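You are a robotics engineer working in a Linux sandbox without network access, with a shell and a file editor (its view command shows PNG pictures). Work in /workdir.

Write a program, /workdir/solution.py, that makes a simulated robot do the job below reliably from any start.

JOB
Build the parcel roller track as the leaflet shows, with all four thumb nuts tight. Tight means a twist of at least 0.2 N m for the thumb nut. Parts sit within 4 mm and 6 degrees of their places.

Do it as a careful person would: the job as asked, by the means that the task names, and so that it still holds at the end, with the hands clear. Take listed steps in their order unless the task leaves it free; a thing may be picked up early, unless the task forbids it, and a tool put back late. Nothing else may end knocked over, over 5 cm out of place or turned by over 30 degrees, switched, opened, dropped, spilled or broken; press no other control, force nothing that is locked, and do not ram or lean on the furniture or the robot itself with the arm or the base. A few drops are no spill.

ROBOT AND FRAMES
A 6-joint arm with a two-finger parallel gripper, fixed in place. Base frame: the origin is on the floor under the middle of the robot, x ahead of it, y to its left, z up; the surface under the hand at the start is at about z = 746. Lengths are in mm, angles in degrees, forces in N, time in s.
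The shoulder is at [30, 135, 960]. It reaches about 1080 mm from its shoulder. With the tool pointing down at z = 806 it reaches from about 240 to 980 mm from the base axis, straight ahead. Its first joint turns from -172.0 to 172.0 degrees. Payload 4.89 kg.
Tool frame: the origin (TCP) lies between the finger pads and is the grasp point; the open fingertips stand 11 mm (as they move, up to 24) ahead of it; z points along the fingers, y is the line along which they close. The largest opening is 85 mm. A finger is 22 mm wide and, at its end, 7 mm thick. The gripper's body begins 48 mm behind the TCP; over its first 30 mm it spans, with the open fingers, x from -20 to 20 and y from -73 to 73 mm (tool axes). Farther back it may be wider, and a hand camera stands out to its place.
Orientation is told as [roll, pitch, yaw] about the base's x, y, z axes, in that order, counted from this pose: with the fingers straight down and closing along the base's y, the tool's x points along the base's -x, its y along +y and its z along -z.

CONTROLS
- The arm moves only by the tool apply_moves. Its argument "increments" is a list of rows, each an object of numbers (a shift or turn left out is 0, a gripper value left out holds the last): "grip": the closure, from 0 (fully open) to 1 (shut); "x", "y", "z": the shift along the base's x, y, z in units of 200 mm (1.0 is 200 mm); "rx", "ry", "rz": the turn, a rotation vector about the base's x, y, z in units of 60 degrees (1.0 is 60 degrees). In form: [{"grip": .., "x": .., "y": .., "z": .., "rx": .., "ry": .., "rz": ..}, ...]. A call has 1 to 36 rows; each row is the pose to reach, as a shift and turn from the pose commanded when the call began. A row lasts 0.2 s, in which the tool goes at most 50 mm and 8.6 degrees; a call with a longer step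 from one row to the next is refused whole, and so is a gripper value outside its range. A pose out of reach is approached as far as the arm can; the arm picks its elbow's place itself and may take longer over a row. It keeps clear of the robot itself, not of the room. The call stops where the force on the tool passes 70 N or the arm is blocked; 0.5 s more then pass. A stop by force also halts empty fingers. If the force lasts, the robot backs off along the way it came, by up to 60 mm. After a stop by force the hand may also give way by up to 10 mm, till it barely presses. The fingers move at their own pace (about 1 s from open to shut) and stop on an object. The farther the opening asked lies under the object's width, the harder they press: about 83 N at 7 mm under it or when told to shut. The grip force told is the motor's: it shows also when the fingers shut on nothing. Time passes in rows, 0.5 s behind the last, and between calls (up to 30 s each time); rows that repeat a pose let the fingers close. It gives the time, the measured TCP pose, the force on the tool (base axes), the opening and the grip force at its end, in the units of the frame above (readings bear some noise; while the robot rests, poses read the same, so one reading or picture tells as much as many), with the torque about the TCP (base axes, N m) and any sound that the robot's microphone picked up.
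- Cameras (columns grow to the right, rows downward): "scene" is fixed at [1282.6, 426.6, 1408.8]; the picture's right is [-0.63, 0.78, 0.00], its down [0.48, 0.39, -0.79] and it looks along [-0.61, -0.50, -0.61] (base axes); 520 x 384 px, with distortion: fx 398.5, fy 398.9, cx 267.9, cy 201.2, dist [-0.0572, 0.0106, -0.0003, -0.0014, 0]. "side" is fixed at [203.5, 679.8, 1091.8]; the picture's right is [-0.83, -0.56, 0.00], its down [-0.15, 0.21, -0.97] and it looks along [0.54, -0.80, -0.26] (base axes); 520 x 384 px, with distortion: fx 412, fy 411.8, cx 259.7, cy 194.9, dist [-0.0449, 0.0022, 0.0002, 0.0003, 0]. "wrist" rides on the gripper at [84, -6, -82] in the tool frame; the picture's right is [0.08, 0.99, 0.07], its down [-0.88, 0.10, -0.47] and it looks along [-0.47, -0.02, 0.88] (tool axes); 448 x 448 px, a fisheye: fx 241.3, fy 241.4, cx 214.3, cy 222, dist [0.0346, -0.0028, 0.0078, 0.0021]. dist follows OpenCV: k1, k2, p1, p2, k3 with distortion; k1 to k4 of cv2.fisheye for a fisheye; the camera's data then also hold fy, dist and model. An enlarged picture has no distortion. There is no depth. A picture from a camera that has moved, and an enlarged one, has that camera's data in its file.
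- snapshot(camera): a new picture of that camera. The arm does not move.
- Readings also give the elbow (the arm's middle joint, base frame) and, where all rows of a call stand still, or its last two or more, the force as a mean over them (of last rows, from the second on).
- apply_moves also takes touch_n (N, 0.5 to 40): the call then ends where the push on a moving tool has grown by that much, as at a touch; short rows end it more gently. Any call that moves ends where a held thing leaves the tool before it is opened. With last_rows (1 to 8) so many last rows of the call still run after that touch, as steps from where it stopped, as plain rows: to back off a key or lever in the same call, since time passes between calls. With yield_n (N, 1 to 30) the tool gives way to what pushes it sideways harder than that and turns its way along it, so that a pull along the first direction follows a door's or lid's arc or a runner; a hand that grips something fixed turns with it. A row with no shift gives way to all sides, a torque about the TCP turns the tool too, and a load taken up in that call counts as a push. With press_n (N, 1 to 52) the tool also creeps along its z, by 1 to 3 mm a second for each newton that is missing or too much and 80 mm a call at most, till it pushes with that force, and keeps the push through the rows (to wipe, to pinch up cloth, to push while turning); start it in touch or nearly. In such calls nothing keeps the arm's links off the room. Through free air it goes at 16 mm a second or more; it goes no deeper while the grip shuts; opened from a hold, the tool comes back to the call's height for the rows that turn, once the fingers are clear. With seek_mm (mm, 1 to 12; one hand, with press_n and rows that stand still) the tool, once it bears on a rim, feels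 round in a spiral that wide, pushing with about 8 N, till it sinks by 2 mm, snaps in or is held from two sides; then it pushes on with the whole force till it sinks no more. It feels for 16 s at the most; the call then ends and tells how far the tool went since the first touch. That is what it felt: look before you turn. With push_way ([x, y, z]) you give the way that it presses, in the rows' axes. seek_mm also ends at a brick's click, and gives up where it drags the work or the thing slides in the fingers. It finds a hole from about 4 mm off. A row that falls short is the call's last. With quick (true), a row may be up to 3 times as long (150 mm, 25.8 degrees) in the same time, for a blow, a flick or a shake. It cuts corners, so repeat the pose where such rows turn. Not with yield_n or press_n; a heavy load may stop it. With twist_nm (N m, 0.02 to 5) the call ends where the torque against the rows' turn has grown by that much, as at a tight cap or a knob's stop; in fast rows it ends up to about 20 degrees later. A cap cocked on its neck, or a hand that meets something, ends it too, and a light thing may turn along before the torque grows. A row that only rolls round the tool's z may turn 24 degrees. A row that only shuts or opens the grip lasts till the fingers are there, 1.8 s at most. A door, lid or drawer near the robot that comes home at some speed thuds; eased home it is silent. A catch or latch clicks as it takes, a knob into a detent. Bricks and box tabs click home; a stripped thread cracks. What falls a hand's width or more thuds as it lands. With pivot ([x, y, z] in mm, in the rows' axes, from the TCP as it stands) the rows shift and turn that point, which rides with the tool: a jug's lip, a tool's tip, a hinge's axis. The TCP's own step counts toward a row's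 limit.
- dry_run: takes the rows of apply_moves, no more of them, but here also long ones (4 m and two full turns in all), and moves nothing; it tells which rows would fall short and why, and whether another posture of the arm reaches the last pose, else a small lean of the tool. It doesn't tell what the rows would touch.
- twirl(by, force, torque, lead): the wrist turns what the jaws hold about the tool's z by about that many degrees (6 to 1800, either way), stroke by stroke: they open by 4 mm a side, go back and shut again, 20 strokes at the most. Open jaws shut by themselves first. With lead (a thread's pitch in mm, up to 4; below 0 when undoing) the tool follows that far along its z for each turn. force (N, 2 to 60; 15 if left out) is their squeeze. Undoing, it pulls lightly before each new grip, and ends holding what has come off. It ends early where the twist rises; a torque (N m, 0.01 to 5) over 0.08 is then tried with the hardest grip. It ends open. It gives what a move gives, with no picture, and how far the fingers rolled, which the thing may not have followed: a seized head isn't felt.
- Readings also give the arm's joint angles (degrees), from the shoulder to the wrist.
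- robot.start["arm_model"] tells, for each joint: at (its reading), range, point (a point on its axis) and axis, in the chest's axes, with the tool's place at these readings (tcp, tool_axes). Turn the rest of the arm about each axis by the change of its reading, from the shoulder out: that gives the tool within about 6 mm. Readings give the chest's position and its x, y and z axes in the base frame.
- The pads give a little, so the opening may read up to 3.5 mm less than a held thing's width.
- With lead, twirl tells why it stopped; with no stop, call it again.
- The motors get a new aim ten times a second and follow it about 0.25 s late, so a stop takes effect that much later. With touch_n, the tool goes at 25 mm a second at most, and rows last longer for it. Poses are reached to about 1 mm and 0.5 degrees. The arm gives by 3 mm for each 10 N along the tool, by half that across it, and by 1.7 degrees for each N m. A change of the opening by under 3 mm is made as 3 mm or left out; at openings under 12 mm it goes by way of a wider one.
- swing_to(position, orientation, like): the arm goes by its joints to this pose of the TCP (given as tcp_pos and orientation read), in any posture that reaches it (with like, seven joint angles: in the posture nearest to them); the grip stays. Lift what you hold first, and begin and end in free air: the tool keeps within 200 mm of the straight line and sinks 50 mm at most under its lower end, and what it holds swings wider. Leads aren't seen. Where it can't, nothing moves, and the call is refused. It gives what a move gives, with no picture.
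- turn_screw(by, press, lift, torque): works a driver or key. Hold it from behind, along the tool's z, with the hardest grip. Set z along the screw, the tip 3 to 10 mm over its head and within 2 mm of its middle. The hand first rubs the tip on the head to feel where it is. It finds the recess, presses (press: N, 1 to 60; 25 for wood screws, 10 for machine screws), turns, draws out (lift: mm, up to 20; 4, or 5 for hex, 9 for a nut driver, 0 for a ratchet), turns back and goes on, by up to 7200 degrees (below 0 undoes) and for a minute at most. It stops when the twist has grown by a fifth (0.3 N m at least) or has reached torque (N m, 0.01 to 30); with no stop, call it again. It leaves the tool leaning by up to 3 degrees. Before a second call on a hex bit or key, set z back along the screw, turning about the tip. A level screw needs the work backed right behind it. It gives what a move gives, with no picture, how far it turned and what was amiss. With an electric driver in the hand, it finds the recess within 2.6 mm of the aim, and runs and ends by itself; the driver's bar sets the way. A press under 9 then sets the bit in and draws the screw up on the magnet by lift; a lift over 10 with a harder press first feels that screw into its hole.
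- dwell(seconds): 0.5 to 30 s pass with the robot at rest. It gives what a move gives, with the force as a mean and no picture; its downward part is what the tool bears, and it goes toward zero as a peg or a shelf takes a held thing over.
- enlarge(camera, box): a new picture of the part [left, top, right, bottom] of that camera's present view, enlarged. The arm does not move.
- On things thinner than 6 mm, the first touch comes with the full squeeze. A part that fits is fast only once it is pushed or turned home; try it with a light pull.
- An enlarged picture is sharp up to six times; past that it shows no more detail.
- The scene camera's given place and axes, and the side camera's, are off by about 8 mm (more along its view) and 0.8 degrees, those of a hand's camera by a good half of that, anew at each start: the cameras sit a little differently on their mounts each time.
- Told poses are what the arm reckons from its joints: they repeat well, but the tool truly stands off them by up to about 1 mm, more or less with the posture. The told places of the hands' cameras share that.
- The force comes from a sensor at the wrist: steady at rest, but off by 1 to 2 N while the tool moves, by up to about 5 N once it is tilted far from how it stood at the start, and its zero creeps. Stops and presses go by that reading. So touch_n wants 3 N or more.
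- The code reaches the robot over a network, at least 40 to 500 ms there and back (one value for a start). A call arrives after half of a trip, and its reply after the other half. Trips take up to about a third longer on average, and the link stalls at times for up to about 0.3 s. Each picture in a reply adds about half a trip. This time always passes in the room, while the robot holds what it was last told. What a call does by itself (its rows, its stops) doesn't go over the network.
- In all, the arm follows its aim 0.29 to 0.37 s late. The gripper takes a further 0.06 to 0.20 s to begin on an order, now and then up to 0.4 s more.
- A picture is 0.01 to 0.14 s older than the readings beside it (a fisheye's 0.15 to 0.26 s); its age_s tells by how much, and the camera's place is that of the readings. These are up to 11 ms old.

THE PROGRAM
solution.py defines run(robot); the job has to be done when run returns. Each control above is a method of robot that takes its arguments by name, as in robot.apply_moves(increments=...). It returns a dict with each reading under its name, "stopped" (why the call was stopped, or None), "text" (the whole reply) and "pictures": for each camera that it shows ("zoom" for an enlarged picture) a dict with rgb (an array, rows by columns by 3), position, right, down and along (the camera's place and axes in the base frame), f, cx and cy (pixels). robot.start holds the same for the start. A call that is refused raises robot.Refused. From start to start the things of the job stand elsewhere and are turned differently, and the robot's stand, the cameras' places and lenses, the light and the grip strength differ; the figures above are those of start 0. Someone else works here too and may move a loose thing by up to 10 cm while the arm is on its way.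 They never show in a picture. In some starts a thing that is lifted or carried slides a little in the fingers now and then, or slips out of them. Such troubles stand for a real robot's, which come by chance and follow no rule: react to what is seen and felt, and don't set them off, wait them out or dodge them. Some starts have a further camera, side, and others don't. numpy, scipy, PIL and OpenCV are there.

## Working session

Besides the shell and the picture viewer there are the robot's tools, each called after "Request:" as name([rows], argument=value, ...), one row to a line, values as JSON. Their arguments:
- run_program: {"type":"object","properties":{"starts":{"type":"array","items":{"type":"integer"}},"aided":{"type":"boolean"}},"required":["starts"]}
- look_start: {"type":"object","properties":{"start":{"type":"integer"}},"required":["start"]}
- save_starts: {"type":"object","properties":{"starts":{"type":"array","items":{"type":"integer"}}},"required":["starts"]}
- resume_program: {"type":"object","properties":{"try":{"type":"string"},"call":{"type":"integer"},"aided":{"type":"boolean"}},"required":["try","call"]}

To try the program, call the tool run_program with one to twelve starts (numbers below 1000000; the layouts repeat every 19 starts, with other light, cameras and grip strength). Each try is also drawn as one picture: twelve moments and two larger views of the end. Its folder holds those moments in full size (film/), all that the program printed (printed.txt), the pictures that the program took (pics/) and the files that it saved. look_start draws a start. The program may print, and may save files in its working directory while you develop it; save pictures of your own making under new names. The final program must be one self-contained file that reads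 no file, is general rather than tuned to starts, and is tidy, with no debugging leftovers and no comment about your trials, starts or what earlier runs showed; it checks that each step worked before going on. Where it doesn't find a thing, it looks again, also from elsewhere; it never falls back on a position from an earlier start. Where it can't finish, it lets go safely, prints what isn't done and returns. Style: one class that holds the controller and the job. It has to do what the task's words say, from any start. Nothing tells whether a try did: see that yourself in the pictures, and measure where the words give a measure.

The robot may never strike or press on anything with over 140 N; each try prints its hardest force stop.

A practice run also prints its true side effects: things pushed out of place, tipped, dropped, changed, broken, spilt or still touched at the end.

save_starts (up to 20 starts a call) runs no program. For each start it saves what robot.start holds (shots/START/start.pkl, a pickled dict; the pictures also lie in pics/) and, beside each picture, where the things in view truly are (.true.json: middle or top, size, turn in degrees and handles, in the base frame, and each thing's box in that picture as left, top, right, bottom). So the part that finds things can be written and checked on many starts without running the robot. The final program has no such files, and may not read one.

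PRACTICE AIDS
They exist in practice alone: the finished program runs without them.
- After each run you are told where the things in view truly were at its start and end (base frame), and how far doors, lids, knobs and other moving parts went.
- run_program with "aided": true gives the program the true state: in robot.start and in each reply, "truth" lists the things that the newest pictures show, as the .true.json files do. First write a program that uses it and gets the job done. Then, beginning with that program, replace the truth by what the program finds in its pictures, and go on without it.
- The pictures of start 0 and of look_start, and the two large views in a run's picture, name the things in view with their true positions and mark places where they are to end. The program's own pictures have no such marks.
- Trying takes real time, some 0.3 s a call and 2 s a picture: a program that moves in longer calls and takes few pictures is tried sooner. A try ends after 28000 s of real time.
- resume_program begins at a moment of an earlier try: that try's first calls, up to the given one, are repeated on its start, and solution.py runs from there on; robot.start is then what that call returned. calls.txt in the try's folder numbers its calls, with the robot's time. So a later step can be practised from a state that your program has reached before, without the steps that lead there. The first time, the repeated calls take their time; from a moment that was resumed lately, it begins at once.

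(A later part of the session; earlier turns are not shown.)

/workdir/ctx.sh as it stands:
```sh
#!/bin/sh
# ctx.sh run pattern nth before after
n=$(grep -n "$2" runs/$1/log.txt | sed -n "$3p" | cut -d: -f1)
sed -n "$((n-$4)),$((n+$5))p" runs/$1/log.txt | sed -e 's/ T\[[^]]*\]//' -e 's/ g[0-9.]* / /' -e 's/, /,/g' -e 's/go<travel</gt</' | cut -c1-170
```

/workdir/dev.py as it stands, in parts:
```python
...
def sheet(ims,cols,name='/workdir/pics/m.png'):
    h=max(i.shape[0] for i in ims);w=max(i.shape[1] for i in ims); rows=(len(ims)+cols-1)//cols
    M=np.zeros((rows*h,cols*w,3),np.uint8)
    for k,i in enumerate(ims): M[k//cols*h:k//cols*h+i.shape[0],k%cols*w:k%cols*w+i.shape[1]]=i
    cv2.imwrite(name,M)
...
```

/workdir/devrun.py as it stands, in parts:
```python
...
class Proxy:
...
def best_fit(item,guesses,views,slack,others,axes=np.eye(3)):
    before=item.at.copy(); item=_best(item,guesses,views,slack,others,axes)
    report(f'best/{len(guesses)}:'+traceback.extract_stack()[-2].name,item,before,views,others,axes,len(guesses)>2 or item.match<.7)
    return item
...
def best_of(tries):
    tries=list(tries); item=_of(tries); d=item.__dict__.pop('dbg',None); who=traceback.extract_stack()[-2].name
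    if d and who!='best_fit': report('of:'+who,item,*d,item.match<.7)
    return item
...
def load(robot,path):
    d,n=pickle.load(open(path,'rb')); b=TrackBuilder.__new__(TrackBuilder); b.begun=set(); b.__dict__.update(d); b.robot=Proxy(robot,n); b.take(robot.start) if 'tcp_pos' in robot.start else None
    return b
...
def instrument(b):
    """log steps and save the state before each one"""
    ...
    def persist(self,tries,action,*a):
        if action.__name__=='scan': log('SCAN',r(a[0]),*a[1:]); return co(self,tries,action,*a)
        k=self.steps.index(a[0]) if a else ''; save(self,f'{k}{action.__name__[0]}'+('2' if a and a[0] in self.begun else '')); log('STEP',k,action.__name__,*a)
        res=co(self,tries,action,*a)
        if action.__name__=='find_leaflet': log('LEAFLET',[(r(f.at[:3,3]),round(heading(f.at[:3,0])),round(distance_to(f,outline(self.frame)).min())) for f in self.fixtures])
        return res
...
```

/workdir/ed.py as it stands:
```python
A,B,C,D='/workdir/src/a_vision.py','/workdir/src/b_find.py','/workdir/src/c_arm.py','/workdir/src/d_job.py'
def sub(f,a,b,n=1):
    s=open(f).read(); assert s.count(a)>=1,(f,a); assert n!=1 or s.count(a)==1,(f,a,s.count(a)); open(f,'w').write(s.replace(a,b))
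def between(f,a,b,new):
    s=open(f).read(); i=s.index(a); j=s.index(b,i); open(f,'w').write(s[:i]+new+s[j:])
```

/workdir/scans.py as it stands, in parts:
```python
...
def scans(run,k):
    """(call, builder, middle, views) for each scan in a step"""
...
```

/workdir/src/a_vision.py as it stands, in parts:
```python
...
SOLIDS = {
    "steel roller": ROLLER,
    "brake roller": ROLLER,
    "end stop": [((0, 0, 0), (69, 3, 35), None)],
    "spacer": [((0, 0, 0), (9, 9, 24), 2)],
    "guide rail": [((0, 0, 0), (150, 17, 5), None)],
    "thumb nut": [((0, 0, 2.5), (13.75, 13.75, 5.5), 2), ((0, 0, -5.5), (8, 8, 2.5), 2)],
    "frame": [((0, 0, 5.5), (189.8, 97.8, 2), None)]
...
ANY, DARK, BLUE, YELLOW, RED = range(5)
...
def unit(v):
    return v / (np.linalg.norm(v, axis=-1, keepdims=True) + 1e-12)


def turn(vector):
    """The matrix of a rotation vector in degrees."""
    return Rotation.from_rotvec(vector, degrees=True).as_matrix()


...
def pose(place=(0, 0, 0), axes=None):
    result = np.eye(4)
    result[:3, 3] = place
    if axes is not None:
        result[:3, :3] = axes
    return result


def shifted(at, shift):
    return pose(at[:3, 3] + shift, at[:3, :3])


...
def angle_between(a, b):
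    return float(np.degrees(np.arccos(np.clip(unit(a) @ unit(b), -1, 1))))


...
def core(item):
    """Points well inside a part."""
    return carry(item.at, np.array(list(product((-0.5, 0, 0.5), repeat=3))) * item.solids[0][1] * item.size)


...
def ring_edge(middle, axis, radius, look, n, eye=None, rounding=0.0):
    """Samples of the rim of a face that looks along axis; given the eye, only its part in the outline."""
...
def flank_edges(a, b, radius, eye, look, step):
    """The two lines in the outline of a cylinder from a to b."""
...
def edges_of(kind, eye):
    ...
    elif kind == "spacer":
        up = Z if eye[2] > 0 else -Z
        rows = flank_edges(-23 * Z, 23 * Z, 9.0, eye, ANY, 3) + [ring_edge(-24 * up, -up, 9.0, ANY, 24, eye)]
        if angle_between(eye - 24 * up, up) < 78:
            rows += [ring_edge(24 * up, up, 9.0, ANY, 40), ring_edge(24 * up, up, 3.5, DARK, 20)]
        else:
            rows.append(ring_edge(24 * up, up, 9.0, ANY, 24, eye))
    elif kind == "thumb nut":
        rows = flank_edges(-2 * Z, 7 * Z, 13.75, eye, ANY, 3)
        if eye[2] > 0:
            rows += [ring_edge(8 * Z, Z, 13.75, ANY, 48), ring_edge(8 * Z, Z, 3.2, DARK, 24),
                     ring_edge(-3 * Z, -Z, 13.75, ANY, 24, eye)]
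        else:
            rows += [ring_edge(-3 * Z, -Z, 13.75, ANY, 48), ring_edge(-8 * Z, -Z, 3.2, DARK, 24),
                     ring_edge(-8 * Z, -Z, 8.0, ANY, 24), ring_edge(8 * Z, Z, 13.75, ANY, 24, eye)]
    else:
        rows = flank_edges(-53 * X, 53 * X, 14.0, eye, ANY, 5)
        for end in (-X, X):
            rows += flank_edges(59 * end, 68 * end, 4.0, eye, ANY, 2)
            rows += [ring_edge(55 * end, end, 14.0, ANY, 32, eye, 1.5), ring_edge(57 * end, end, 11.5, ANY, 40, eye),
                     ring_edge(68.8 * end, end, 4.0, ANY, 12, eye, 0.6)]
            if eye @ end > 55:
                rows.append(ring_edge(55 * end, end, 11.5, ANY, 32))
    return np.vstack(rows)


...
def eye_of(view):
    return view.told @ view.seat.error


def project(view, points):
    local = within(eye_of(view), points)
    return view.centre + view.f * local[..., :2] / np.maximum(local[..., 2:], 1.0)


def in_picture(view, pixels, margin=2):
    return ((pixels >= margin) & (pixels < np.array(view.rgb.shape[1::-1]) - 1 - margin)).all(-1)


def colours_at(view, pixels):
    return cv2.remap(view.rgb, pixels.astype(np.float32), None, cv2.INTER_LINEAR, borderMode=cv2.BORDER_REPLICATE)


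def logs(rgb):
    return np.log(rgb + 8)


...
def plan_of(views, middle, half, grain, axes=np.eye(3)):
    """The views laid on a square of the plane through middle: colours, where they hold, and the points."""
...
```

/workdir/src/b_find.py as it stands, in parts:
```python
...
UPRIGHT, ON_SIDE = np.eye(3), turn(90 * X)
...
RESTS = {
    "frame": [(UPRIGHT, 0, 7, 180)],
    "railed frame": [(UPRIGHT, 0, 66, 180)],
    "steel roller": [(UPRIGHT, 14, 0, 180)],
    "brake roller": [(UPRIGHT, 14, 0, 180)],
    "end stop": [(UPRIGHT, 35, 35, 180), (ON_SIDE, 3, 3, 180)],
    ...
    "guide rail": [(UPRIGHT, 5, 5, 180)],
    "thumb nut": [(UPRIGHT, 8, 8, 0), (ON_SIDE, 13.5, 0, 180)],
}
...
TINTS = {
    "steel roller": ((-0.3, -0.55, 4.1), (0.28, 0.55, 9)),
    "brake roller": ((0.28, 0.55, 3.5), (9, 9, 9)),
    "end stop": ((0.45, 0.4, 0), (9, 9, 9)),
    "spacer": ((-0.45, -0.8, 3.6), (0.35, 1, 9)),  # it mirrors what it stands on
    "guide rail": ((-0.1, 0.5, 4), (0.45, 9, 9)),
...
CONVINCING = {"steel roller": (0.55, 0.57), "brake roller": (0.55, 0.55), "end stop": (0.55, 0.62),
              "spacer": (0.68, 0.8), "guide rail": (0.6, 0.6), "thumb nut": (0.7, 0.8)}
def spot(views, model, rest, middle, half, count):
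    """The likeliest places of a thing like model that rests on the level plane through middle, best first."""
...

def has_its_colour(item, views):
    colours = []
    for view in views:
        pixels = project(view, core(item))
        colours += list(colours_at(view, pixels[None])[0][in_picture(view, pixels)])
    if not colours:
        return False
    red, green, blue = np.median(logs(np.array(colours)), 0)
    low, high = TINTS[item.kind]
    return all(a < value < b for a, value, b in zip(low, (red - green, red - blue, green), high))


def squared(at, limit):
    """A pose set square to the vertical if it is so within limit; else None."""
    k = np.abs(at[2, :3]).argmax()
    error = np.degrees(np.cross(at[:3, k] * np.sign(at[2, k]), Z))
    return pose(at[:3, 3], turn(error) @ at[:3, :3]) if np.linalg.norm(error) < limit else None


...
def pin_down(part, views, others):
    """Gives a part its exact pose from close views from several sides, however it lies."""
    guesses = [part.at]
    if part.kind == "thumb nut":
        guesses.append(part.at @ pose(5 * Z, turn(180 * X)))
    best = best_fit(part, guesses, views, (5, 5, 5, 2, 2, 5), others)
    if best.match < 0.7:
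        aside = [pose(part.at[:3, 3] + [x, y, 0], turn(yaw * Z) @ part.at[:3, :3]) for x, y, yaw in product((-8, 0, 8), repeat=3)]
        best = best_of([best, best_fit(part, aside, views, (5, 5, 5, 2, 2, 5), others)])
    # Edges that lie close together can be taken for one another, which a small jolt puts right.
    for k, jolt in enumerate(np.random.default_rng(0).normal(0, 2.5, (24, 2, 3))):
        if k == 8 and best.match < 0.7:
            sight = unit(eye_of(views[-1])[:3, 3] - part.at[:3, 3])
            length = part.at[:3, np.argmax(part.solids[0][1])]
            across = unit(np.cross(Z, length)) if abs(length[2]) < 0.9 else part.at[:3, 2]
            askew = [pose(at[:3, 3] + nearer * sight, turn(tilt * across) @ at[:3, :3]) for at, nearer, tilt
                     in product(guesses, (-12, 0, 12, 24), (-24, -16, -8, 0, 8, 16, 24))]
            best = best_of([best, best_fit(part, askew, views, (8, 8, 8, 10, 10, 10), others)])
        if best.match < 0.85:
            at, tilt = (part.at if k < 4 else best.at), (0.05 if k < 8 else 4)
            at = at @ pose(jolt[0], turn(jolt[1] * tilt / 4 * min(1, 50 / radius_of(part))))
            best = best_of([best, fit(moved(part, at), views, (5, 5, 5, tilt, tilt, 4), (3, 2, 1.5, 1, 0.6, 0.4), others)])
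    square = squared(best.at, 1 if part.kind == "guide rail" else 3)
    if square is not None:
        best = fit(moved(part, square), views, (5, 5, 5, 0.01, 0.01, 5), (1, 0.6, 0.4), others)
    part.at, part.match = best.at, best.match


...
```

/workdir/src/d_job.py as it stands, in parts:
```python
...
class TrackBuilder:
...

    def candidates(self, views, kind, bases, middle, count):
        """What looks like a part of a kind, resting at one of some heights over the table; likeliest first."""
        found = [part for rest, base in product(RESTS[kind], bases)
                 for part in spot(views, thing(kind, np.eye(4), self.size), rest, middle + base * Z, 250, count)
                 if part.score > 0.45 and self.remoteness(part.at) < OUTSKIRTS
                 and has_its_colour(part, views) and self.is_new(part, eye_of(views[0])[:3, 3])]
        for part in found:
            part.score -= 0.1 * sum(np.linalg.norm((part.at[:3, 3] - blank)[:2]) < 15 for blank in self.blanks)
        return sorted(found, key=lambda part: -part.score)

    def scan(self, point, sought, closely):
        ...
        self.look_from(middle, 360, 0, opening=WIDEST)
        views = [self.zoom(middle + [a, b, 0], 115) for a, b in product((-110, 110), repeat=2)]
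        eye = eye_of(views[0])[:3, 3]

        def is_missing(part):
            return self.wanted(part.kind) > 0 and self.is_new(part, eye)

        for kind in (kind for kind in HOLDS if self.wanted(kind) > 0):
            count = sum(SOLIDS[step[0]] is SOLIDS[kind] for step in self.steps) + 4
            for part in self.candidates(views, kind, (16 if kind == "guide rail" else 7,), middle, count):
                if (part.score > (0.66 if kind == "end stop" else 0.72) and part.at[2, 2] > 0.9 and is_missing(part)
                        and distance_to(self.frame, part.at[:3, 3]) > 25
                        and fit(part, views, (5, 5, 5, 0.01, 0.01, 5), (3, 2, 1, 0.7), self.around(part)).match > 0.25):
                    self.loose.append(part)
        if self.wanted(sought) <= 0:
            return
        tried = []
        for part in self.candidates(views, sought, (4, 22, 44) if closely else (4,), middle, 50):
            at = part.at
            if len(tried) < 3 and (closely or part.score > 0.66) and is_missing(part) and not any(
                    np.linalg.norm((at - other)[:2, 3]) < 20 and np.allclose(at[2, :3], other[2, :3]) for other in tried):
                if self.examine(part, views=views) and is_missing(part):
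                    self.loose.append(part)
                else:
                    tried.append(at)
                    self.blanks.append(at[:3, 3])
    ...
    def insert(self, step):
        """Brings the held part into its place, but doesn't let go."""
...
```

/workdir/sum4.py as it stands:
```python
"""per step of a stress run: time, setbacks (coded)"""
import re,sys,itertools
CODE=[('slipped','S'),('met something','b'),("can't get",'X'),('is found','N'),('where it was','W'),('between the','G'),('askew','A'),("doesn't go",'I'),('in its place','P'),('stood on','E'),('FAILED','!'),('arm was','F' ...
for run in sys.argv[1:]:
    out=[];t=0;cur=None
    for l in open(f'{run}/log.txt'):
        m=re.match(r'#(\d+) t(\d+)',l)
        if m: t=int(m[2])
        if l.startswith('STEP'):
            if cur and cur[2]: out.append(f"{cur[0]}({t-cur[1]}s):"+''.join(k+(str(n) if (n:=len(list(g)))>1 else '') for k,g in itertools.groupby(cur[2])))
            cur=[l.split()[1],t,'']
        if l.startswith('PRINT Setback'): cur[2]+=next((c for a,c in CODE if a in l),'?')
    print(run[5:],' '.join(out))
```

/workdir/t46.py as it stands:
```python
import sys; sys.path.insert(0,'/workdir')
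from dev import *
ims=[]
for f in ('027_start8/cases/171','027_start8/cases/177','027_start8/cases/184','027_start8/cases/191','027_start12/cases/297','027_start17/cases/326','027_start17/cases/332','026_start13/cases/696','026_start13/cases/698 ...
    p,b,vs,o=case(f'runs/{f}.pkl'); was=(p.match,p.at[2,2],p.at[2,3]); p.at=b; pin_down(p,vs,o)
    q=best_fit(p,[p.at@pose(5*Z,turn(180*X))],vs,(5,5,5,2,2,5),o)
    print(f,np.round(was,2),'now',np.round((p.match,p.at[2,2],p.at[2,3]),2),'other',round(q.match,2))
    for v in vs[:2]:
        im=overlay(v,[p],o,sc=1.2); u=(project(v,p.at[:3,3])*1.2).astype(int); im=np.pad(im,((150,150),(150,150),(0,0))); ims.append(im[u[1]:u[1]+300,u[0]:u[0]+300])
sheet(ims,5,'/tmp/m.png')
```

View /tmp/m.png

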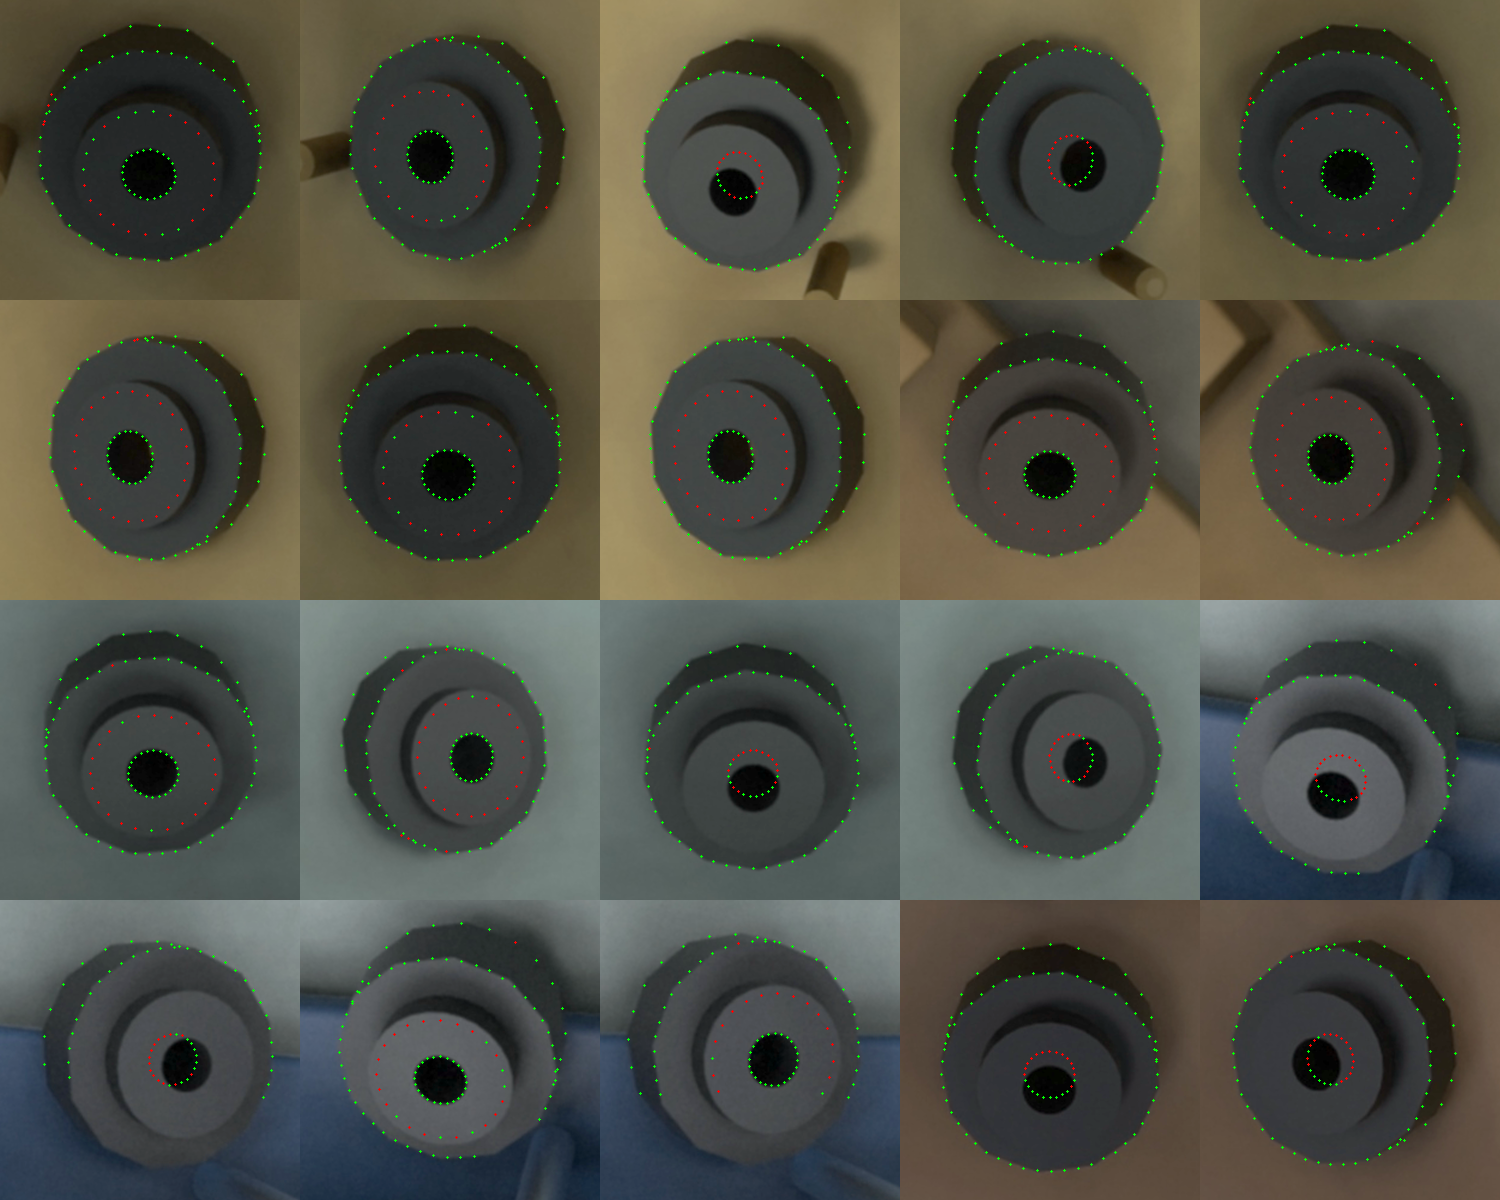

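```bash
cd /workdir && python3 - <<'E'
import sys; sys.path.insert(0,'/workdir')
from ed import *
sub(A,"((0, 0, -5.5), (8, 8, 2.5), 2)","((0, 0, -5.5), (9, 9, 2.5), 2)")
sub(A,"ring_edge(-8 * Z, -Z, 8.0, ANY, 24)","ring_edge(-8 * Z, Z, 9.0, ANY, 24, eye)")
E
python3 t46.py; python3 t45.py | cut -c1-110; python3 sum4.py runs/027_start{17,8,4,12} 2>&1 | cut -c1-250 | head -30
```

```text
027_start8/cases/171 [  0.76  -1.   774.87] now [  0.96  -1.   774.8 ] other 0.77
027_start8/cases/177 [  0.77   1.   770.31] now [  0.98  -1.   775.47] other 0.8
027_start8/cases/184 [  0.77   1.   769.87] now [  0.98  -1.   775.22] other 0.75
027_start8/cases/191 [  0.79  -1.   775.69] now [  0.99  -1.   775.73] other 0.77
027_start12/cases/297 [  0.77  -1.   758.99] now [  0.97  -1.   759.12] other 0.69
027_start17/cases/326 [  0.74   1.   760.61] now [  0.94  -1.   765.25] other 0.73
027_start17/cases/332 [  0.77  -1.   764.87] now [  0.97  -1.   764.89] other 0.79
026_start13/cases/696 [  0.84   1.   762.75] now [  0.97  -1.   767.86] other 0.83
026_start13/cases/698 [  0.8   -1.   768.04] now [  0.98  -1.   767.93] other 0.74
026_start1/cases/356 [  0.81   1.   761.11] now [  1.  -1. 766.] other 0.82
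mid 0 cost 72.1 w 28 tilt 15 roll -15 -> 0 end [46. -0. 35.] [-0.  0.  1.] True 2.0
outer 0 cost 40.6 w 28 tilt 15 roll -15 -> 0 end [46. -0. 35.] [-0.  0.  1.] True 2.2
crack 0 cost 122.2 w 48 tilt 0 roll 0 -> 0 end [  62. -147.    9.] [ 1.  0. -0.] False 2.0
crack 1 cost 16.5 w 18 tilt 55 roll 0 -> 35 end [118. -82.  33.] [-0. -0.  1.] True 0.7
leaflet 0 cost 18.3 w 18 tilt 35 roll 0 -> 55 end [110. -77.  31.] [-0. -0.  1.] True 1.2
rim 0 cost 124.0 w 18 tilt 20 roll 0 -> 20 end [  61. -146.    9.] [-1. -0.  0.] False 1.9
rim 1 cost 15.9 w 18 tilt 55 roll -0 -> 35 end [117. -82.  33.] [-0.  0.  1.] True 0.7
nut 0 cost 142.0 w 27.5 tilt 45 roll -0 -> 45 end [ -0. -82.  81.] [ 1.  0. -0.] False 0.6
nut 1 cost 17.8 w 27.5 tilt 55 roll 0 -> 35 end [117. -82.  76.] [-0.  0.  1.] True 1.2
stop 0 cost 123.0 w 70 tilt 55 roll 0 -> 35 end [161.  59.  79.] [ 1.  0. -0.] False 0.7
stop 1 cost 12.1 w 6 tilt 55 roll -0 -> 35 end [161.   0.  47.] [0. 0. 1.] True 0.4
025_start50 stop 0 cost 116.1 w 70 tilt 55 roll -0 -> 35 end [155.  57.  77.] [1. 0. 0.] False 0.5
025_start50 stop 1 cost 14.6 w 6 tilt 55 roll 0 -> 35 end [155.   0.  45.] [ 0. -0.  1.] True 0.8
025_start50 nut 0 cost 127.1 w 27.5 tilt 45 roll -0 -> 45 end [ -0. -74.  74.] [ 1.  0. -0.] False 1.4
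025_start50 nut 1 cost 18.6 w 27.5 tilt 45 roll 0 -> 45 end [106. -74.  68.] [-0. -0.  1.] True 1.6
024_start46 stop 0 cost 119.6 w 70 tilt 45 roll -0 -> 45 end [172. -64.  85.] [ 1. -0.  0.] False 0.7
024_start46 stop 1 cost 11.8 w 6 tilt 55 roll 0 -> 35 end [172.   0.  50.] [-0. -0.  1.] True 0.2
024_start46 nut 0 cost 130.2 w 27.5 tilt 45 roll 0 -> 45 end [  0. -82.  82.] [ 1. -0.  0.] False 1.1
024_start46 nut 1 cost 16.5 w 27.5 tilt 45 roll 0 -> 45 end [118. -82.  76.] [ 0. -0.  1.] True 2.3
025_start52 stop 0 cost 120.5 w 70 tilt 45 roll -0 -> 45 end [159. -59.  79.] [1. 0. 0.] False 0.7
025_start52 stop 1 cost 14.0 w 6 tilt 55 roll 0 -> 35 end [159.  -0.  46.] [-0.  0.  1.] True 0.4
025_start52 nut 0 cost 142.1 w 27.5 tilt 45 roll 0 -> 45 end [ -0. -76.  75.] [ 1. -0.  0.] False 1.4
025_start52 nut 1 cost 16.6 w 27.5 tilt 45 roll 0 -> 45 end [109. -76.  70.] [ 0. -0.  1.] True 1.9
022_start56 stop 0 cost 120.8 w 70 tilt 45 roll -0 -> 45 end [158. -58.  78.] [1. 0. 0.] False 0.7
022_start56 stop 1 cost 12.0 w 6 tilt 55 roll -0 -> 35 end [158.  -0.  46.] [-0.  0.  1.] True 0.3
022_start56 nut 0 cost 134.7 w 27.5 tilt 45 roll 0 -> 45 end [  0. -75.  75.] [ 1.  0. -0.] False 1.4
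022_start56 nut 1 cost 18.7 w 27.5 tilt 45 roll -0 -> 45 end [108. -75.  69.] [-0. -0.  1.] True 1.6
022_start45 stop 0 cost 117.9 w 70 tilt 45 roll -0 -> 45 end [169.  62.  83.] [ 1. -0.  0.] False 0.6
022_start45 stop 1 cost 13.4 w 6 tilt 55 roll -0 -> 35 end [169.   0.  49.] [0. 0. 1.] True 0.4
022_start45 nut 0 cost 124.3 w 27.5 tilt 0 roll -0 -> 0 end [ -0. -80.  74.] [ 0. -0. -1.] False 3.0
022_start45 nut 1 cost 125.9 w 27.5 tilt 55 roll -0 -> 35 end [ -0. -80.  80.] [ 1.  0. -0.] False 2.2
022_start45 nut 2 cost 17.8 w 27.5 tilt 45 roll -0 -> 45 end [116. -80.  74.] [-0. -0.  1.] True 1.2
027_start17 8(1014s):SX12! 12(297s):Sb5 18(448s):Sb2S2G2WS
027_start8 8(94s):S 12(121s):S 18(1322s):SbS2?SN!
027_start4 8(196s):S?S 12(1052s):SF6XF6XW!
027_start12 8(712s):SX2b2?b6Xb6X! 12(104s):S 18(1161s):S3?SN!
```

```bash
cd /workdir && cat > /tmp/q.py <<'E'
import sys; sys.path.insert(0,'/workdir')
from scans import *
ims=[]
for run,k in (('027_start8',18),('027_start12',18)):
    S=list(scans(run,k)); b=S[0][1]; S=sorted(S[-18:],key=lambda s:np.linalg.norm(s[2]-b.frame.at[:3,3]))
    for c,b,mid,vs in (S[0],S[2]):
        im=plan_of(vs,b.frame.at[:3,3]+30*Z,260,.75)[0]; im=(255*(im/255)**.65).astype(np.uint8)[:,:,::-1].copy(); cv2.putText(im,f'{run} {c}',(3,14),0,.5,(0,255,255)); ims.append(im)
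sheet(ims,2,'/tmp/m.png')
E
python3 /tmp/q.py
```

```text
(no output)
```

View /tmp/m.png

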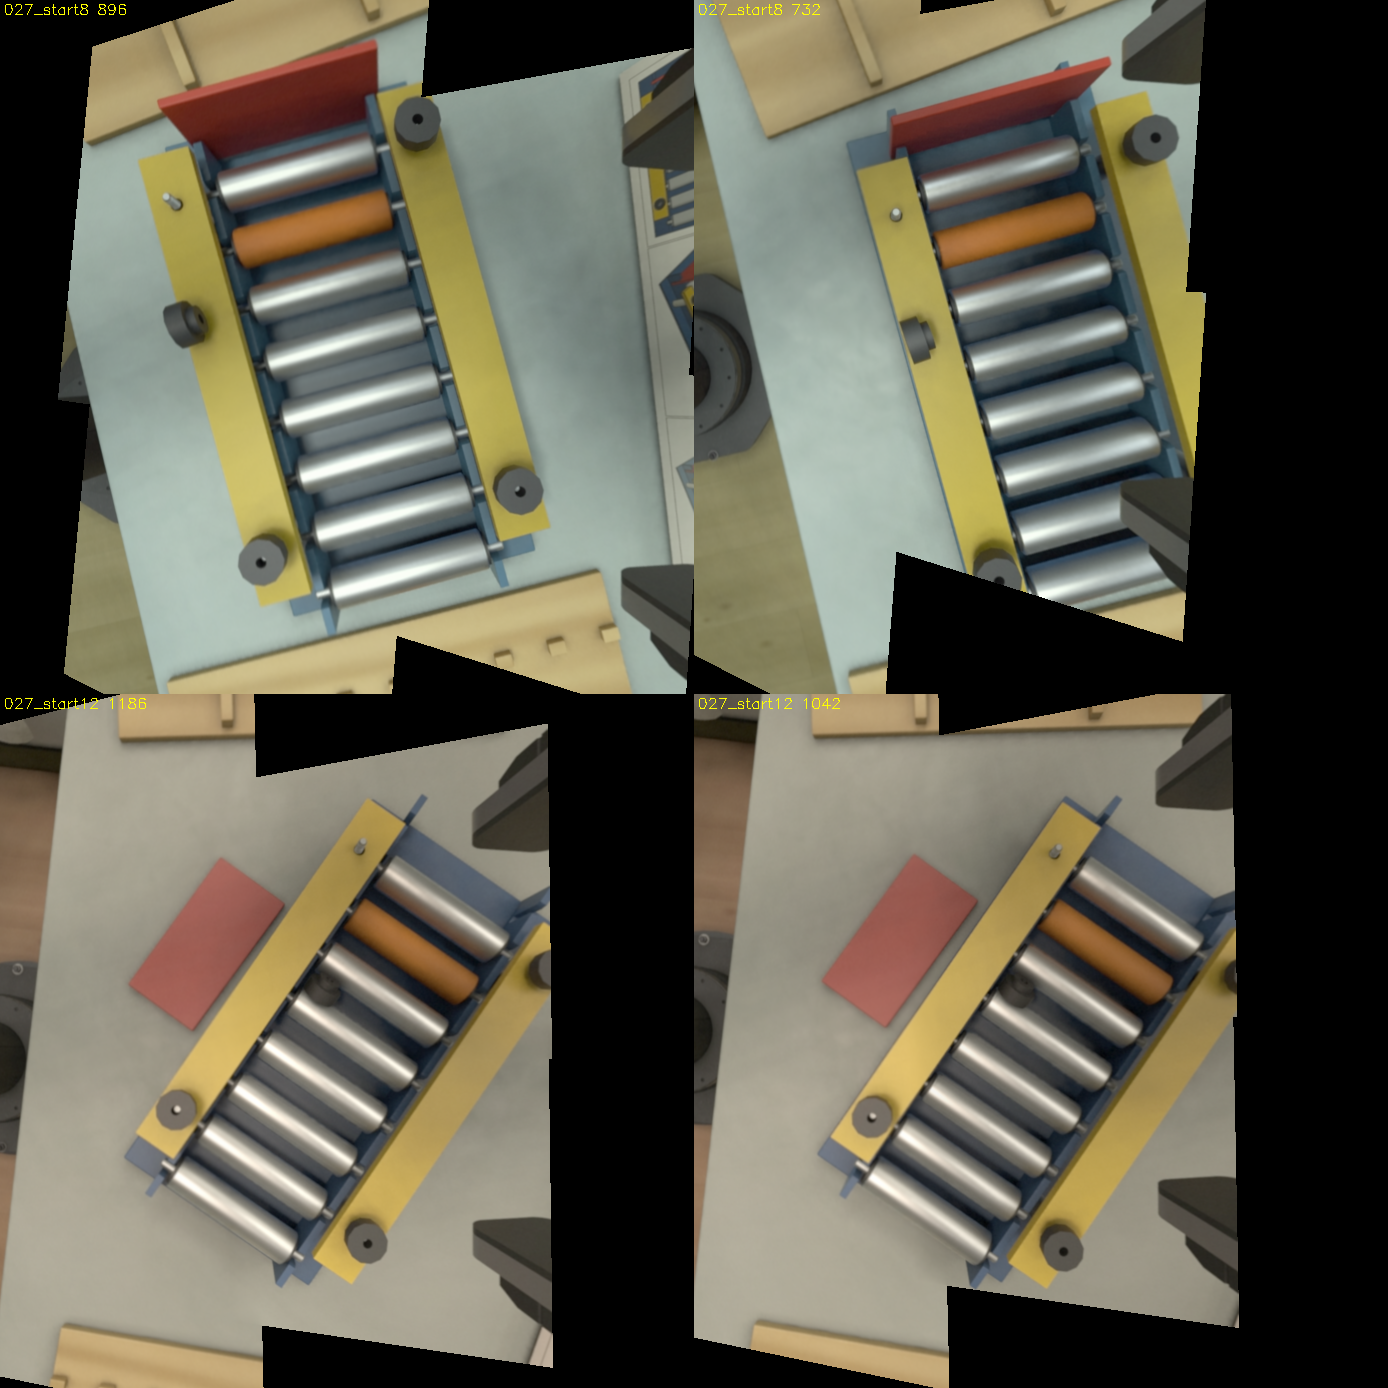

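```bash
cd /workdir && python3 - <<'E'
import sys; sys.path.insert(0,'/workdir')
from ed import *
between(A,'''        rows = flank_edges(-2 * Z, 7 * Z, 13.75, eye, ANY, 3)
''','''    else:
        rows = flank_edges(-53''','''        rows, slant = flank_edges(-2 * Z, 7 * Z, 13.75, eye, ANY, 3), angle_between(eye, Z)
        if slant < 78:
            rows += [ring_edge(8 * Z, Z, 13.75, ANY, 48), ring_edge(8 * Z, Z, 3.2, DARK, 24),
                     ring_edge(-3 * Z, -Z, 13.75, ANY, 24, eye)]
        elif slant > 102:
            rows += [ring_edge(-3 * Z, -Z, 13.75, ANY, 48), ring_edge(-8 * Z, -Z, 3.2, DARK, 24),
                     ring_edge(-8 * Z, Z, 9.0, ANY, 24, eye), ring_edge(8 * Z, Z, 13.75, ANY, 24, eye)]
        else:
            rows = flank_edges(-2 * Z, 7 * Z, 13.6, eye, ANY, 1) + flank_edges(-7.5 * Z, -3.5 * Z, 9.0, eye, ANY, 1)
            rows += [ring_edge(z * Z, np.sign(z) * Z, radius, ANY, 32, eye) for z, radius in ((8, 13.75), (-3, 13.75), (-8, 9.0))]
''')
between(D,"    def candidates(","                 for part in spot(",'''    def candidates(self, views, kind, middle, bases=()):
        """What looks like a part of a kind, likeliest first: lying in any way at one of some heights
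        over the table or, with none given, laid out on its board as usual."""
        rests, count = RESTS[kind], 50
        if not bases:
            rests, count = rests[:1], sum(SOLIDS[step[0]] is SOLIDS[kind] for step in self.steps) + 4
        found = [part for rest, base in product(rests, bases or [16 if kind == "guide rail" else 7])
''')
sub(D,'''            count = sum(SOLIDS[step[0]] is SOLIDS[kind] for step in self.steps) + 4
            for part in self.candidates(views, kind, (16 if kind == "guide rail" else 7,), middle, count):
''','''            for part in self.candidates(views, kind, middle):
''')
sub(D,"self.candidates(views, sought, (4, 22, 44) if closely else (4,), middle, 50)","self.candidates(views, sought, middle, (4, 22, 44, 66) if closely else (4,))")
sub(B,'''"thumb nut": [(UPRIGHT, 8, 8, 0), (ON_SIDE, 13.5, 0, 180)],''','''"thumb nut": [(UPRIGHT, 8, 8, 0), (ON_SIDE, 13.5, 0, 360), (turn(45 * X), 8, 5, 360), (turn(135 * X), 8, 5, 360)],''')
E
cat > t44.py <<'E'
import sys; sys.path.insert(0,'/workdir')
from scans import *
def share(item,views):
    cs=[]
    for v in views:
        px=project(v,item.at[:3,3]+1.15*(core(item)-item.at[:3,3])); cs+=list(colours_at(v,px[None])[0][in_picture(v,px)])
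    r,g,b=logs(np.array(cs)).T; t=np.column_stack([r-g,r-b,g]); lo,hi=TINTS[item.kind]
    return ((t>lo)&(t<hi)).all(1).mean(), t.std(0), np.percentile(g,90)-np.median(g), np.median(t,0)
R=[]
for run,k,kind,P,sl in (('027_start8',18,'thumb nut',(507,-130,840),slice(4,None)),('027_start12',18,'thumb nut',(613,-65,790),slice(3,None)),
   ('026_start13',18,'thumb nut',(552,94,768),slice(18)),('026_start8',17,'thumb nut',(422,-392,780),slice(18)),('026_start1',15,'thumb nut',(580,-296,757),slice(9)),
   ('026_start13',12,'spacer',(747,44,770),slice(18)),('026_start4',9,'spacer',(828,178,757),slice(18))):
    n=0; t=time.time()
    for c,b,mid,vs in list(scans(run,k))[sl]:
        if np.abs(mid[:2]-P[:2]).max()>200 or n>3: continue
        n+=1; b.loose=[p for p in b.loose if p.kind!=kind]; b.blanks=[]
        C=b.candidates(vs,kind,mid,(4,22,44,66)); eye=eye_of(vs[0])[:3,3]
        R.append((run,k,[(p.score,np.linalg.norm(np.cross(unit(P-eye),p.at[:3,3]-eye)),*share(p,vs),p.at) for p in C]))
        L=R[-1][2]; print(run,k,c,[(i,round(float(l[0]),2),l[-1][2,2:].round(1),round(l[2],2),l[3],round(float(l[4]),2),l[5]) for i,l in enumerate(L) if l[1]<8][:1],'vs',[(round(float(l[0]),2),round(l[2],2),l[3],round(float(l[4]),2),l[5]) for l in L if l[1]>25][:1],round((time.time()-t)/n))
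pickle.dump(R,open('/tmp/R.pkl','wb'))
E
timeout 575 python3 t44.py | sed -e 's/array//g' -e 's/, dtype=float32//g' -e 's/np.float64//g' -e 's/[()]//g' -e 's/  */ /g'
```

```text
027_start8 18 616 [] vs [0.66, 0.93, [0.05, 0.25, 0.26], 0.13, [-0.08, -0.05, 3.75]] 27
027_start8 18 633 [] vs [0.69, 0.93, [0.05, 0.24, 0.35], 0.25, [-0.06, -0.01, 4. ]] 27
027_start8 18 650 [] vs [0.87, 0.93, [0.04, 0.2 , 0.27], 0.37, [-0.06, -0. , 4.09]] 27
027_start8 18 732 [] vs [0.88, 0.97, [0.03, 0.15, 0.25], 0.41, [-0.06, -0.02, 3.96]] 27
027_start12 18 914 [0, 0.76, [ 0.7, 817.1], 1.0, [0.02, 0.05, 0.27], 0.27, [0.07, 0.2 , 3.39]] vs [0.71, 0.56, [0.18, 0.7 , 0.35], 0.41, [-0.07, -0.19, 4.05]] 27
027_start12 18 931 [20, 0.63, [ -0.7, 817.1], 0.67, [0.08, 0.44, 0.67], 1.27, [0.08, 0.21, 3.67]] vs [0.66, 0.78, [0.05, 0.08, 0.44], 0.32, [-0.19, -0.37, 3.37]] 27
027_start12 18 948 [8, 0.68, [ 0. , 822.2], 0.92, [0.09, 0.22, 0.27], 0.47, [-0.09, -0.22, 3.09]] vs [0.71, 0.93, [0.15, 0.33, 0.34], 0.18, [-0.14, -0.29, 3.32]] 27
027_start12 18 1042 [6, 0.7, [ 0. , 760.2], 1.0, [0.05, 0.15, 0.23], 0.16, [0.02, 0.14, 3.05]] vs [0.73, 0.67, [0.16, 0.59, 0.32], 0.25, [-0.12, -0.26, 3.88]] 27
026_start13 18 2631 [0, 0.82, [ 1. , 763.8], 1.0, [0.01, 0.01, 0.21], 0.05, [-0.03, -0.07, 4.16]] vs [0.74, 0.56, [0.21, 0.28, 0.43], 0.34, [-0.15, -0.39, 3.32]] 28
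026_start13 18 2680 [0, 0.82, [ 1. , 763.8], 1.0, [0.02, 0.06, 0.28], 0.05, [-0.03, -0.08, 4.15]] vs [0.71, 0.41, [0.19, 0.29, 0.47], 0.61, [-0.08, -0.3 , 3.4 ]] 28
026_start13 18 2689 [52, 0.65, [ 1. , 825.8], 0.74, [0.1 , 0.22, 0.34], 0.31, [-0.05, -0.11, 3.7 ]] vs [0.7, 0.59, [0.12, 0.22, 0.8 ], 1.62, [-0.13, -0.38, 2.86]] 28
026_start13 18 2694 [] vs [0.69, 0.19, [0.2 , 0.61, 0.42], 0.81, [-0.21, -0.49, 3.58]] 28
026_start8 17 2482 [3, 0.68, [ 0. , 838.8], 0.78, [0.09, 0.26, 0.33], 0.46, [-0.05, 0. , 3.74]] vs [0.7, 1.0, [0.05, 0.09, 0.27], 0.39, [-0.04, -0.01, 3.12]] 29
026_start8 17 2517 [0, 0.77, [ -0.7, 771.1], 0.67, [0.06, 0.2 , 0.34], 0.64, [0.09, 0.36, 3.14]] vs [0.68, 0.44, [0.27, 0.32, 0.8 ], 0.79, [-0.03, 0.02, 4.77]] 29
026_start8 17 2522 [0, 0.76, [ 0. , 816.8], 0.89, [0.07, 0.21, 0.37], 0.44, [-0.04, 0.02, 3.8 ]] vs [0.6, 0.96, [0.07, 0.16, 0.3 ], 0.47, [0.01, 0.17, 3.73]] 29
026_start8 17 2532 [0, 0.8, [ -0.7, 789.1], 0.62, [0.08, 0.25, 0.33], 0.55, [0.05, 0.3 , 3.33]] vs [0.76, 0.96, [0.09, 0.14, 0.26], 0.33, [-0.04, -0.03, 3.42]] 29
026_start1 15 1122 [0, 0.87, [ 1. , 761.6], 1.0, [0.01, 0.02, 0.35], 0.04, [ 0.01, -0.06, 3.66]] vs [0.69, 0.44, [0.25, 1.04, 0.3 ], 0.37, [-0.13, -0.31, 3.83]] 28
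026_start13 12 1403 [0, 0.74, [ 0. , 764.8], 1.0, [0. , 0. , 0.07], 0.09, [-0. , -0. , 5.08]] vs [0.74, 0.97, [0.1 , 0.09, 0.32], 0.18, [0.06, 0.04, 4.23]] 12
026_start13 12 1491 [] vs [0.77, 0.96, [0.11, 0.09, 0.17], 0.21, [0.04, 0.03, 4.01]] 11
026_start13 12 1508 [2, 0.78, [ 0. , 782.8], 1.0, [0. , 0. , 0.08], 0.09, [-0., -0., 5.]] vs [0.8, 0.81, [0.12, 0.19, 0.35], 0.09, [-0.03, -0.03, 4.26]] 11
026_start4 9 902 [1, 0.85, [ 0., 772.], 1.0, [0. , 0. , 0.12], 0.07, [ 0.03, -0.02, 5.07]] vs [0.86, 0.56, [0.1 , 0.19, 1.04], 1.68, [-0.09, -0.32, 3.69]] 11
026_start4 9 919 [0, 0.77, [ 0., 772.], 1.0, [0.01, 0.03, 0.34], 0.16, [ 0.02, -0.04, 4.82]] vs [0.74, 0.85, [0.13, 0.21, 0.79], 0.64, [-0.01, -0.14, 4.65]] 11
026_start4 9 953 [1, 0.84, [ 0., 772.], 1.0, [0. , 0. , 0.17], 0.05, [ 0.04, -0. , 5.09]] vs [0.84, 0.48, [0.16, 0.4 , 0.37], 0.75, [-0.02, -0.06, 3.62]] 11
```

```bash
cd /workdir && python3 - <<'E'
import sys; sys.path.insert(0,'/workdir')
from ed import *
between(B,"def has_its_colour(","def squared(",'''def colours_of(item, views):
    """The logarithms of the colours that views show where a part would be."""
    colours = []
    for view in views:
        pixels = project(view, core(item))
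        colours.append(colours_at(view, pixels[None])[0][in_picture(view, pixels)])
    return logs(np.vstack(colours))


def has_its_colour(item, views):
    colours = colours_of(item, views)
    if not len(colours):
        return False
    red, green, blue = np.median(colours, 0)
    low, high = TINTS[item.kind]
    return all(a < value < b for a, value, b in zip(low, (red - green, red - blue, green), high))


''')
sub(D,'''        for part in found:
            part.score -= 0.1 *''','''        for part in found:
            if bases:  # a part has one hue all over
                part.score -= 0.35 * max(0, np.diff(colours_of(part, views)).std(0).sum() - 0.05)
            part.score -= 0.1 *''')
sub('/workdir/t44.py',"(507,-130,840)","(497,-165,840)")
sub('/workdir/t44.py',"('026_start1',15,'thumb nut',(580,-296,757),slice(9)),","('026_start8',6,'steel roller',(618,159,781),slice(18)),('026_start8',3,'steel roller',(656,76,788),slice(9)),")
between('/workdir/t44.py',"print(run,k,c,","\npickle","print(run,k,c,[(i,round(float(l[0]),2),l[-1][2,2:].round(1)) for i,l in enumerate(L) if l[1]<9][:2],'vs',[round(float(l[0]),2) for l in L if l[1]>25][:1])")
E
timeout 575 python3 t44.py | sed -e 's/array//g' -e 's/[()]//g' -e 's/  */ /g'
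```

```text
027_start8 18 616 [0, 0.64, [ 0., 839.]] vs [0.62]
027_start8 18 650 [0, 0.85, [ 0., 839.]] vs [0.64]
027_start8 18 732 [0, 0.88, [ 0., 839.]] vs [0.66]
027_start8 18 749 [] vs [0.69]
027_start12 18 914 [0, 0.76, [ 0.7, 817.1], 1, 0.73, [ 0.7, 795.1]] vs [0.67]
027_start12 18 931 [17, 0.62, [ 0. , 822.2], 23, 0.61, [ 0. , 800.2]] vs [0.65]
027_start12 18 948 [4, 0.66, [ 0.7, 817.1], 37, 0.63, [ 0. , 822.2]] vs [0.69]
027_start12 18 1042 [2, 0.68, [ 0.7, 817.1], 12, 0.66, [ 0. , 760.2]] vs [0.7]
026_start13 18 2631 [0, 0.82, [ 1. , 763.8], 1, 0.79, [ 0.7, 781.8]] vs [0.65]
026_start13 18 2680 [0, 0.81, [ 1. , 763.8], 1, 0.79, [ 1. , 781.8]] vs [0.66]
026_start13 18 2689 [42, 0.59, [ 1. , 825.8]] vs [0.68]
026_start13 18 2694 [] vs [0.65]
026_start8 17 2482 [5, 0.65, [ 0. , 776.8], 9, 0.63, [ 0. , 838.8]] vs [0.69]
026_start8 17 2517 [0, 0.72, [ -0.7, 771.1], 1, 0.71, [ -0.7, 789.1]] vs [0.62]
026_start8 17 2522 [0, 0.72, [ 0. , 794.8], 1, 0.72, [ 0. , 816.8]] vs [0.6]
026_start8 17 2532 [2, 0.73, [ -0.7, 789.1], 5, 0.7, [ -0.7, 811.1]] vs [0.75]
026_start8 6 326 [0, 0.66, [ 1. , 795.2], 1, 0.64, [ 1. , 777.2]] vs [0.59]
026_start8 6 331 [0, 0.77, [ 1. , 795.2], 1, 0.75, [ 1. , 777.2]] vs [0.54]
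026_start8 6 336 [2, 0.66, [ 1. , 795.2], 5, 0.61, [ 1. , 777.2]] vs [0.66]
026_start8 6 341 [0, 0.7, [ 1. , 795.2], 2, 0.69, [ 1. , 777.2]] vs [0.7]
026_start8 3 139 [2, 0.76, [ 1. , 795.3], 5, 0.74, [ 1. , 777.3]] vs [0.79]
026_start13 12 1403 [0, 0.74, [ 0. , 764.8], 26, 0.66, [ 0. , 782.8]] vs [0.72]
026_start13 12 1491 [] vs [0.74]
026_start13 12 1508 [0, 0.78, [ 0. , 782.8], 1, 0.78, [ 0. , 764.8]] vs [0.78]
026_start4 9 902 [0, 0.85, [ 0., 772.], 2, 0.82, [ 0., 754.]] vs [0.82]
026_start4 9 919 [0, 0.77, [ 0., 772.], 1, 0.74, [ 0., 754.]] vs [0.72]
026_start4 9 953 [0, 0.84, [ 0., 772.], 1, 0.82, [ 0., 754.]] vs [0.77]
```

```bash
cd /workdir && python3 - <<'E'
import sys; sys.path.insert(0,'/workdir')
from ed import *
if 'doubtful' not in open(B).read():
  between(B,"    best = best_fit(part, guesses, views, (5, 5, 5, 2, 2, 5), others)\n","            askew = [",'''    best = best_fit(part, guesses, views, (5, 5, 5, 2, 2, 5), others)
    sight, doubtful = unit(eye_of(views[-1])[:3, 3] - part.at[:3, 3]), max(0.7, CONVINCING[part.kind][1])
    if best.match < doubtful:
        aside = [pose(part.at[:3, 3] + [x, y, 0], turn(yaw * Z) @ part.at[:3, :3]) for x, y, yaw in product((-8, 0, 8), repeat=3)]
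        aside += [shifted(at, nearer * sight) for at, nearer in product(guesses, range(-45, 46, 10))]
        best = best_of([best, best_fit(part, aside, views, (5, 5, 5, 2, 2, 5), others)])
    # Edges that lie close together can be taken for one another, which a small jolt puts right.
    for k, jolt in enumerate(np.random.default_rng(0).normal(0, 2.5, (24, 2, 3))):
        if k == 8 and best.match < doubtful:
            main = part.solids[0][2] or 0
            across = unit(np.cross(Z, part.at[:3, main])) if abs(part.at[2, main]) < 0.9 else part.at[:3, 2 - main]
''')
  sub(B,"product(guesses, (-12, 0, 12, 24),","product(guesses, (-24, -12, 0, 12, 24),")
E
grep -n "DROP 18" runs/027_start12/log.txt | tail -1; ./ctx.sh 027_start12 "DROP 18" 4 0 7; ls runs/027_start12/state_18*
cat > solution.py <<'E'
import sys; sys.path.insert(0,'/workdir')
from devrun import *
def run(robot):
    b=load(robot,'/workdir/runs/027_start12/state_18c.pkl'); b.aim=b.tool; instrument(b); dev.PATIENCE=700
    b.loose=[]; b.clues=[np.array([575.,-63,800])]
    b.persist(20,b.carry_out,b.steps[18]); b.persist(2,b.withdraw)
E
```

```text
970:DROP 18 row 6 of 20
DROP 18 row 6 of 20
#904 t1728 apply_moves<go<travel 8r d[32.3,-30.6,-1.0]  p[592.0,-104.0,881.1] o[0.0,-21.9,12.2] F[-0.1,0.6,-0.5] w39.6 
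#905 t1730 apply_moves<go<travel 2r d[0.0,0.0,0.0]  p[592.0,-104.1,881.1] o[0.0,-21.9,12.2] F[0.2,0.8,-0.5] w0.0 
#906 t1732 apply_moves<grip 2r d[0.0,0.0,0.0]  p[592.0,-104.1,881.1] o[0.0,-21.9,12.2] F[0.5,0.7,-0.6] w30.8 
PRINT Setback: the thumb nut has slipped out of the fingers.
#907 t1734 apply_moves<go<travel 7r d[67.1,-50.8,91.4]  p[659.8,-155.2,971.8] o[0.0,-7.1,-2.1] F[-0.1,0.0,-0.5] w85.2 
   of:sight_frame305 frame m0.90 sc0.00 at[636.2,-22.3,743.7] d[-0.07,-0.7,0.01] a[-0.0,-0.0,0.1]
   of:is_seated306 thumb nut m0.18 sc0.00 at[634.7,-150.9,815.0] d[-1.35,0.77,-0.01] a[-0.0,-0.0,0.0]
runs/027_start12/state_18c.pkl
```

Request:
resume_program(try="027_start12", call=906)

```text
start 12: the program ran to its end; ended at 2126 s after 151 calls; force stops 0; side effects: none; picture: runs/028_start12/film.png
truly, at the start (base frame, mm): track frame middle [636.0, -25.0, 781.0], turned -54.0 degrees; steel roller middle [426.0, 285.0, 765.0], turned 10.0 degrees; steel roller middle [464.0, 291.0, 765.0], turned 10.0 degrees; steel roller middle [540.0, 304.0, 765.0], turned 10.0 degrees; steel roller middle [579.0, 311.0, 765.0], turned 10.0 degrees; steel roller middle [502.0, 298.0, 765.0], turned -170.0 degrees; steel roller middle [655.0, 324.0, 765.0], turned 10.0 degrees; brake roller middle [614.0, 333.0, 765.0], turned -170.0 degrees; steel roller middle [693.0, 330.0, 765.0], turned 10.0 degrees; spacer middle [490.0, -449.0, 774.0], turned -34.0 degrees; spacer middle [529.0, -466.0, 774.0], turned -25.0 degrees; spacer middle [577.0, -445.0, 774.0], turned 59.0 degrees; spacer middle [591.0, -472.0, 774.0], turned 163.0 degrees; guide rail middle [608.0, -298.0, 766.0], turned -180.0 degrees; guide rail middle [606.0, -352.0, 766.0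], turned -176.0 degrees; end stop middle [695.0, -469.0, 784.0], turned -92.0 degrees
truly, at the end (base frame, mm): track frame middle [622.0, -36.0, 781.0], turned -52.0 degrees; steel roller middle [529.0, 85.0, 776.0], turned -52.0 degrees; steel roller middle [553.0, 54.0, 776.0], turned 128.0 degrees; steel roller middle [599.0, -8.0, 776.0], turned 129.0 degrees; steel roller middle [697.0, -129.0, 776.0], turned -52.0 degrees; steel roller middle [577.0, 24.0, 776.0], turned 128.0 degrees; steel roller middle [649.0, -68.0, 776.0], turned -52.0 degrees; brake roller middle [672.0, -99.0, 776.0], turned 128.0 degrees; steel roller middle [625.0, -37.0, 776.0], turned -52.0 degrees; spacer middle [615.0, 94.0, 774.0], turned 50.0 degrees; spacer middle [746.0, -73.0, 774.0], turned 72.0 degrees; spacer middle [571.0, -446.0, 774.0], turned 53.0 degrees; spacer middle [498.0, 1.0, 774.0], turned -119.0 degrees; guide rail middle [582.0, -87.0, 802.0], turned 128.0 degrees; guide rail middle [607.0, -348.0, 766.0], turned -179.0 degrees; end stop middle [522.0, -107.0, 747.0], turned -125.0 degrees
Setback: the track frame isn't seen.
Setback: the track frame isn't seen.
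Setback: the track frame isn't seen.
Setback: the track frame isn't seen.
Setback: the track frame isn't seen.
Setback: the track frame isn't seen.
Setback: the track frame isn't seen.
Setback: the track frame isn't seen.
Setback: the track frame isn't seen.
Setback: the track frame isn't seen.
Setback: the track frame isn't seen.
Setback: the track frame isn't seen.
Setback: the track frame isn't seen.
Setback: the track frame isn't seen.
Setback: the track frame isn't seen.
Setback: the track frame isn't seen.
Setback: the track frame isn't seen.
Setback: the track frame isn't seen.
Setback: the track frame isn't seen.
Setback: the track frame isn't seen.
```

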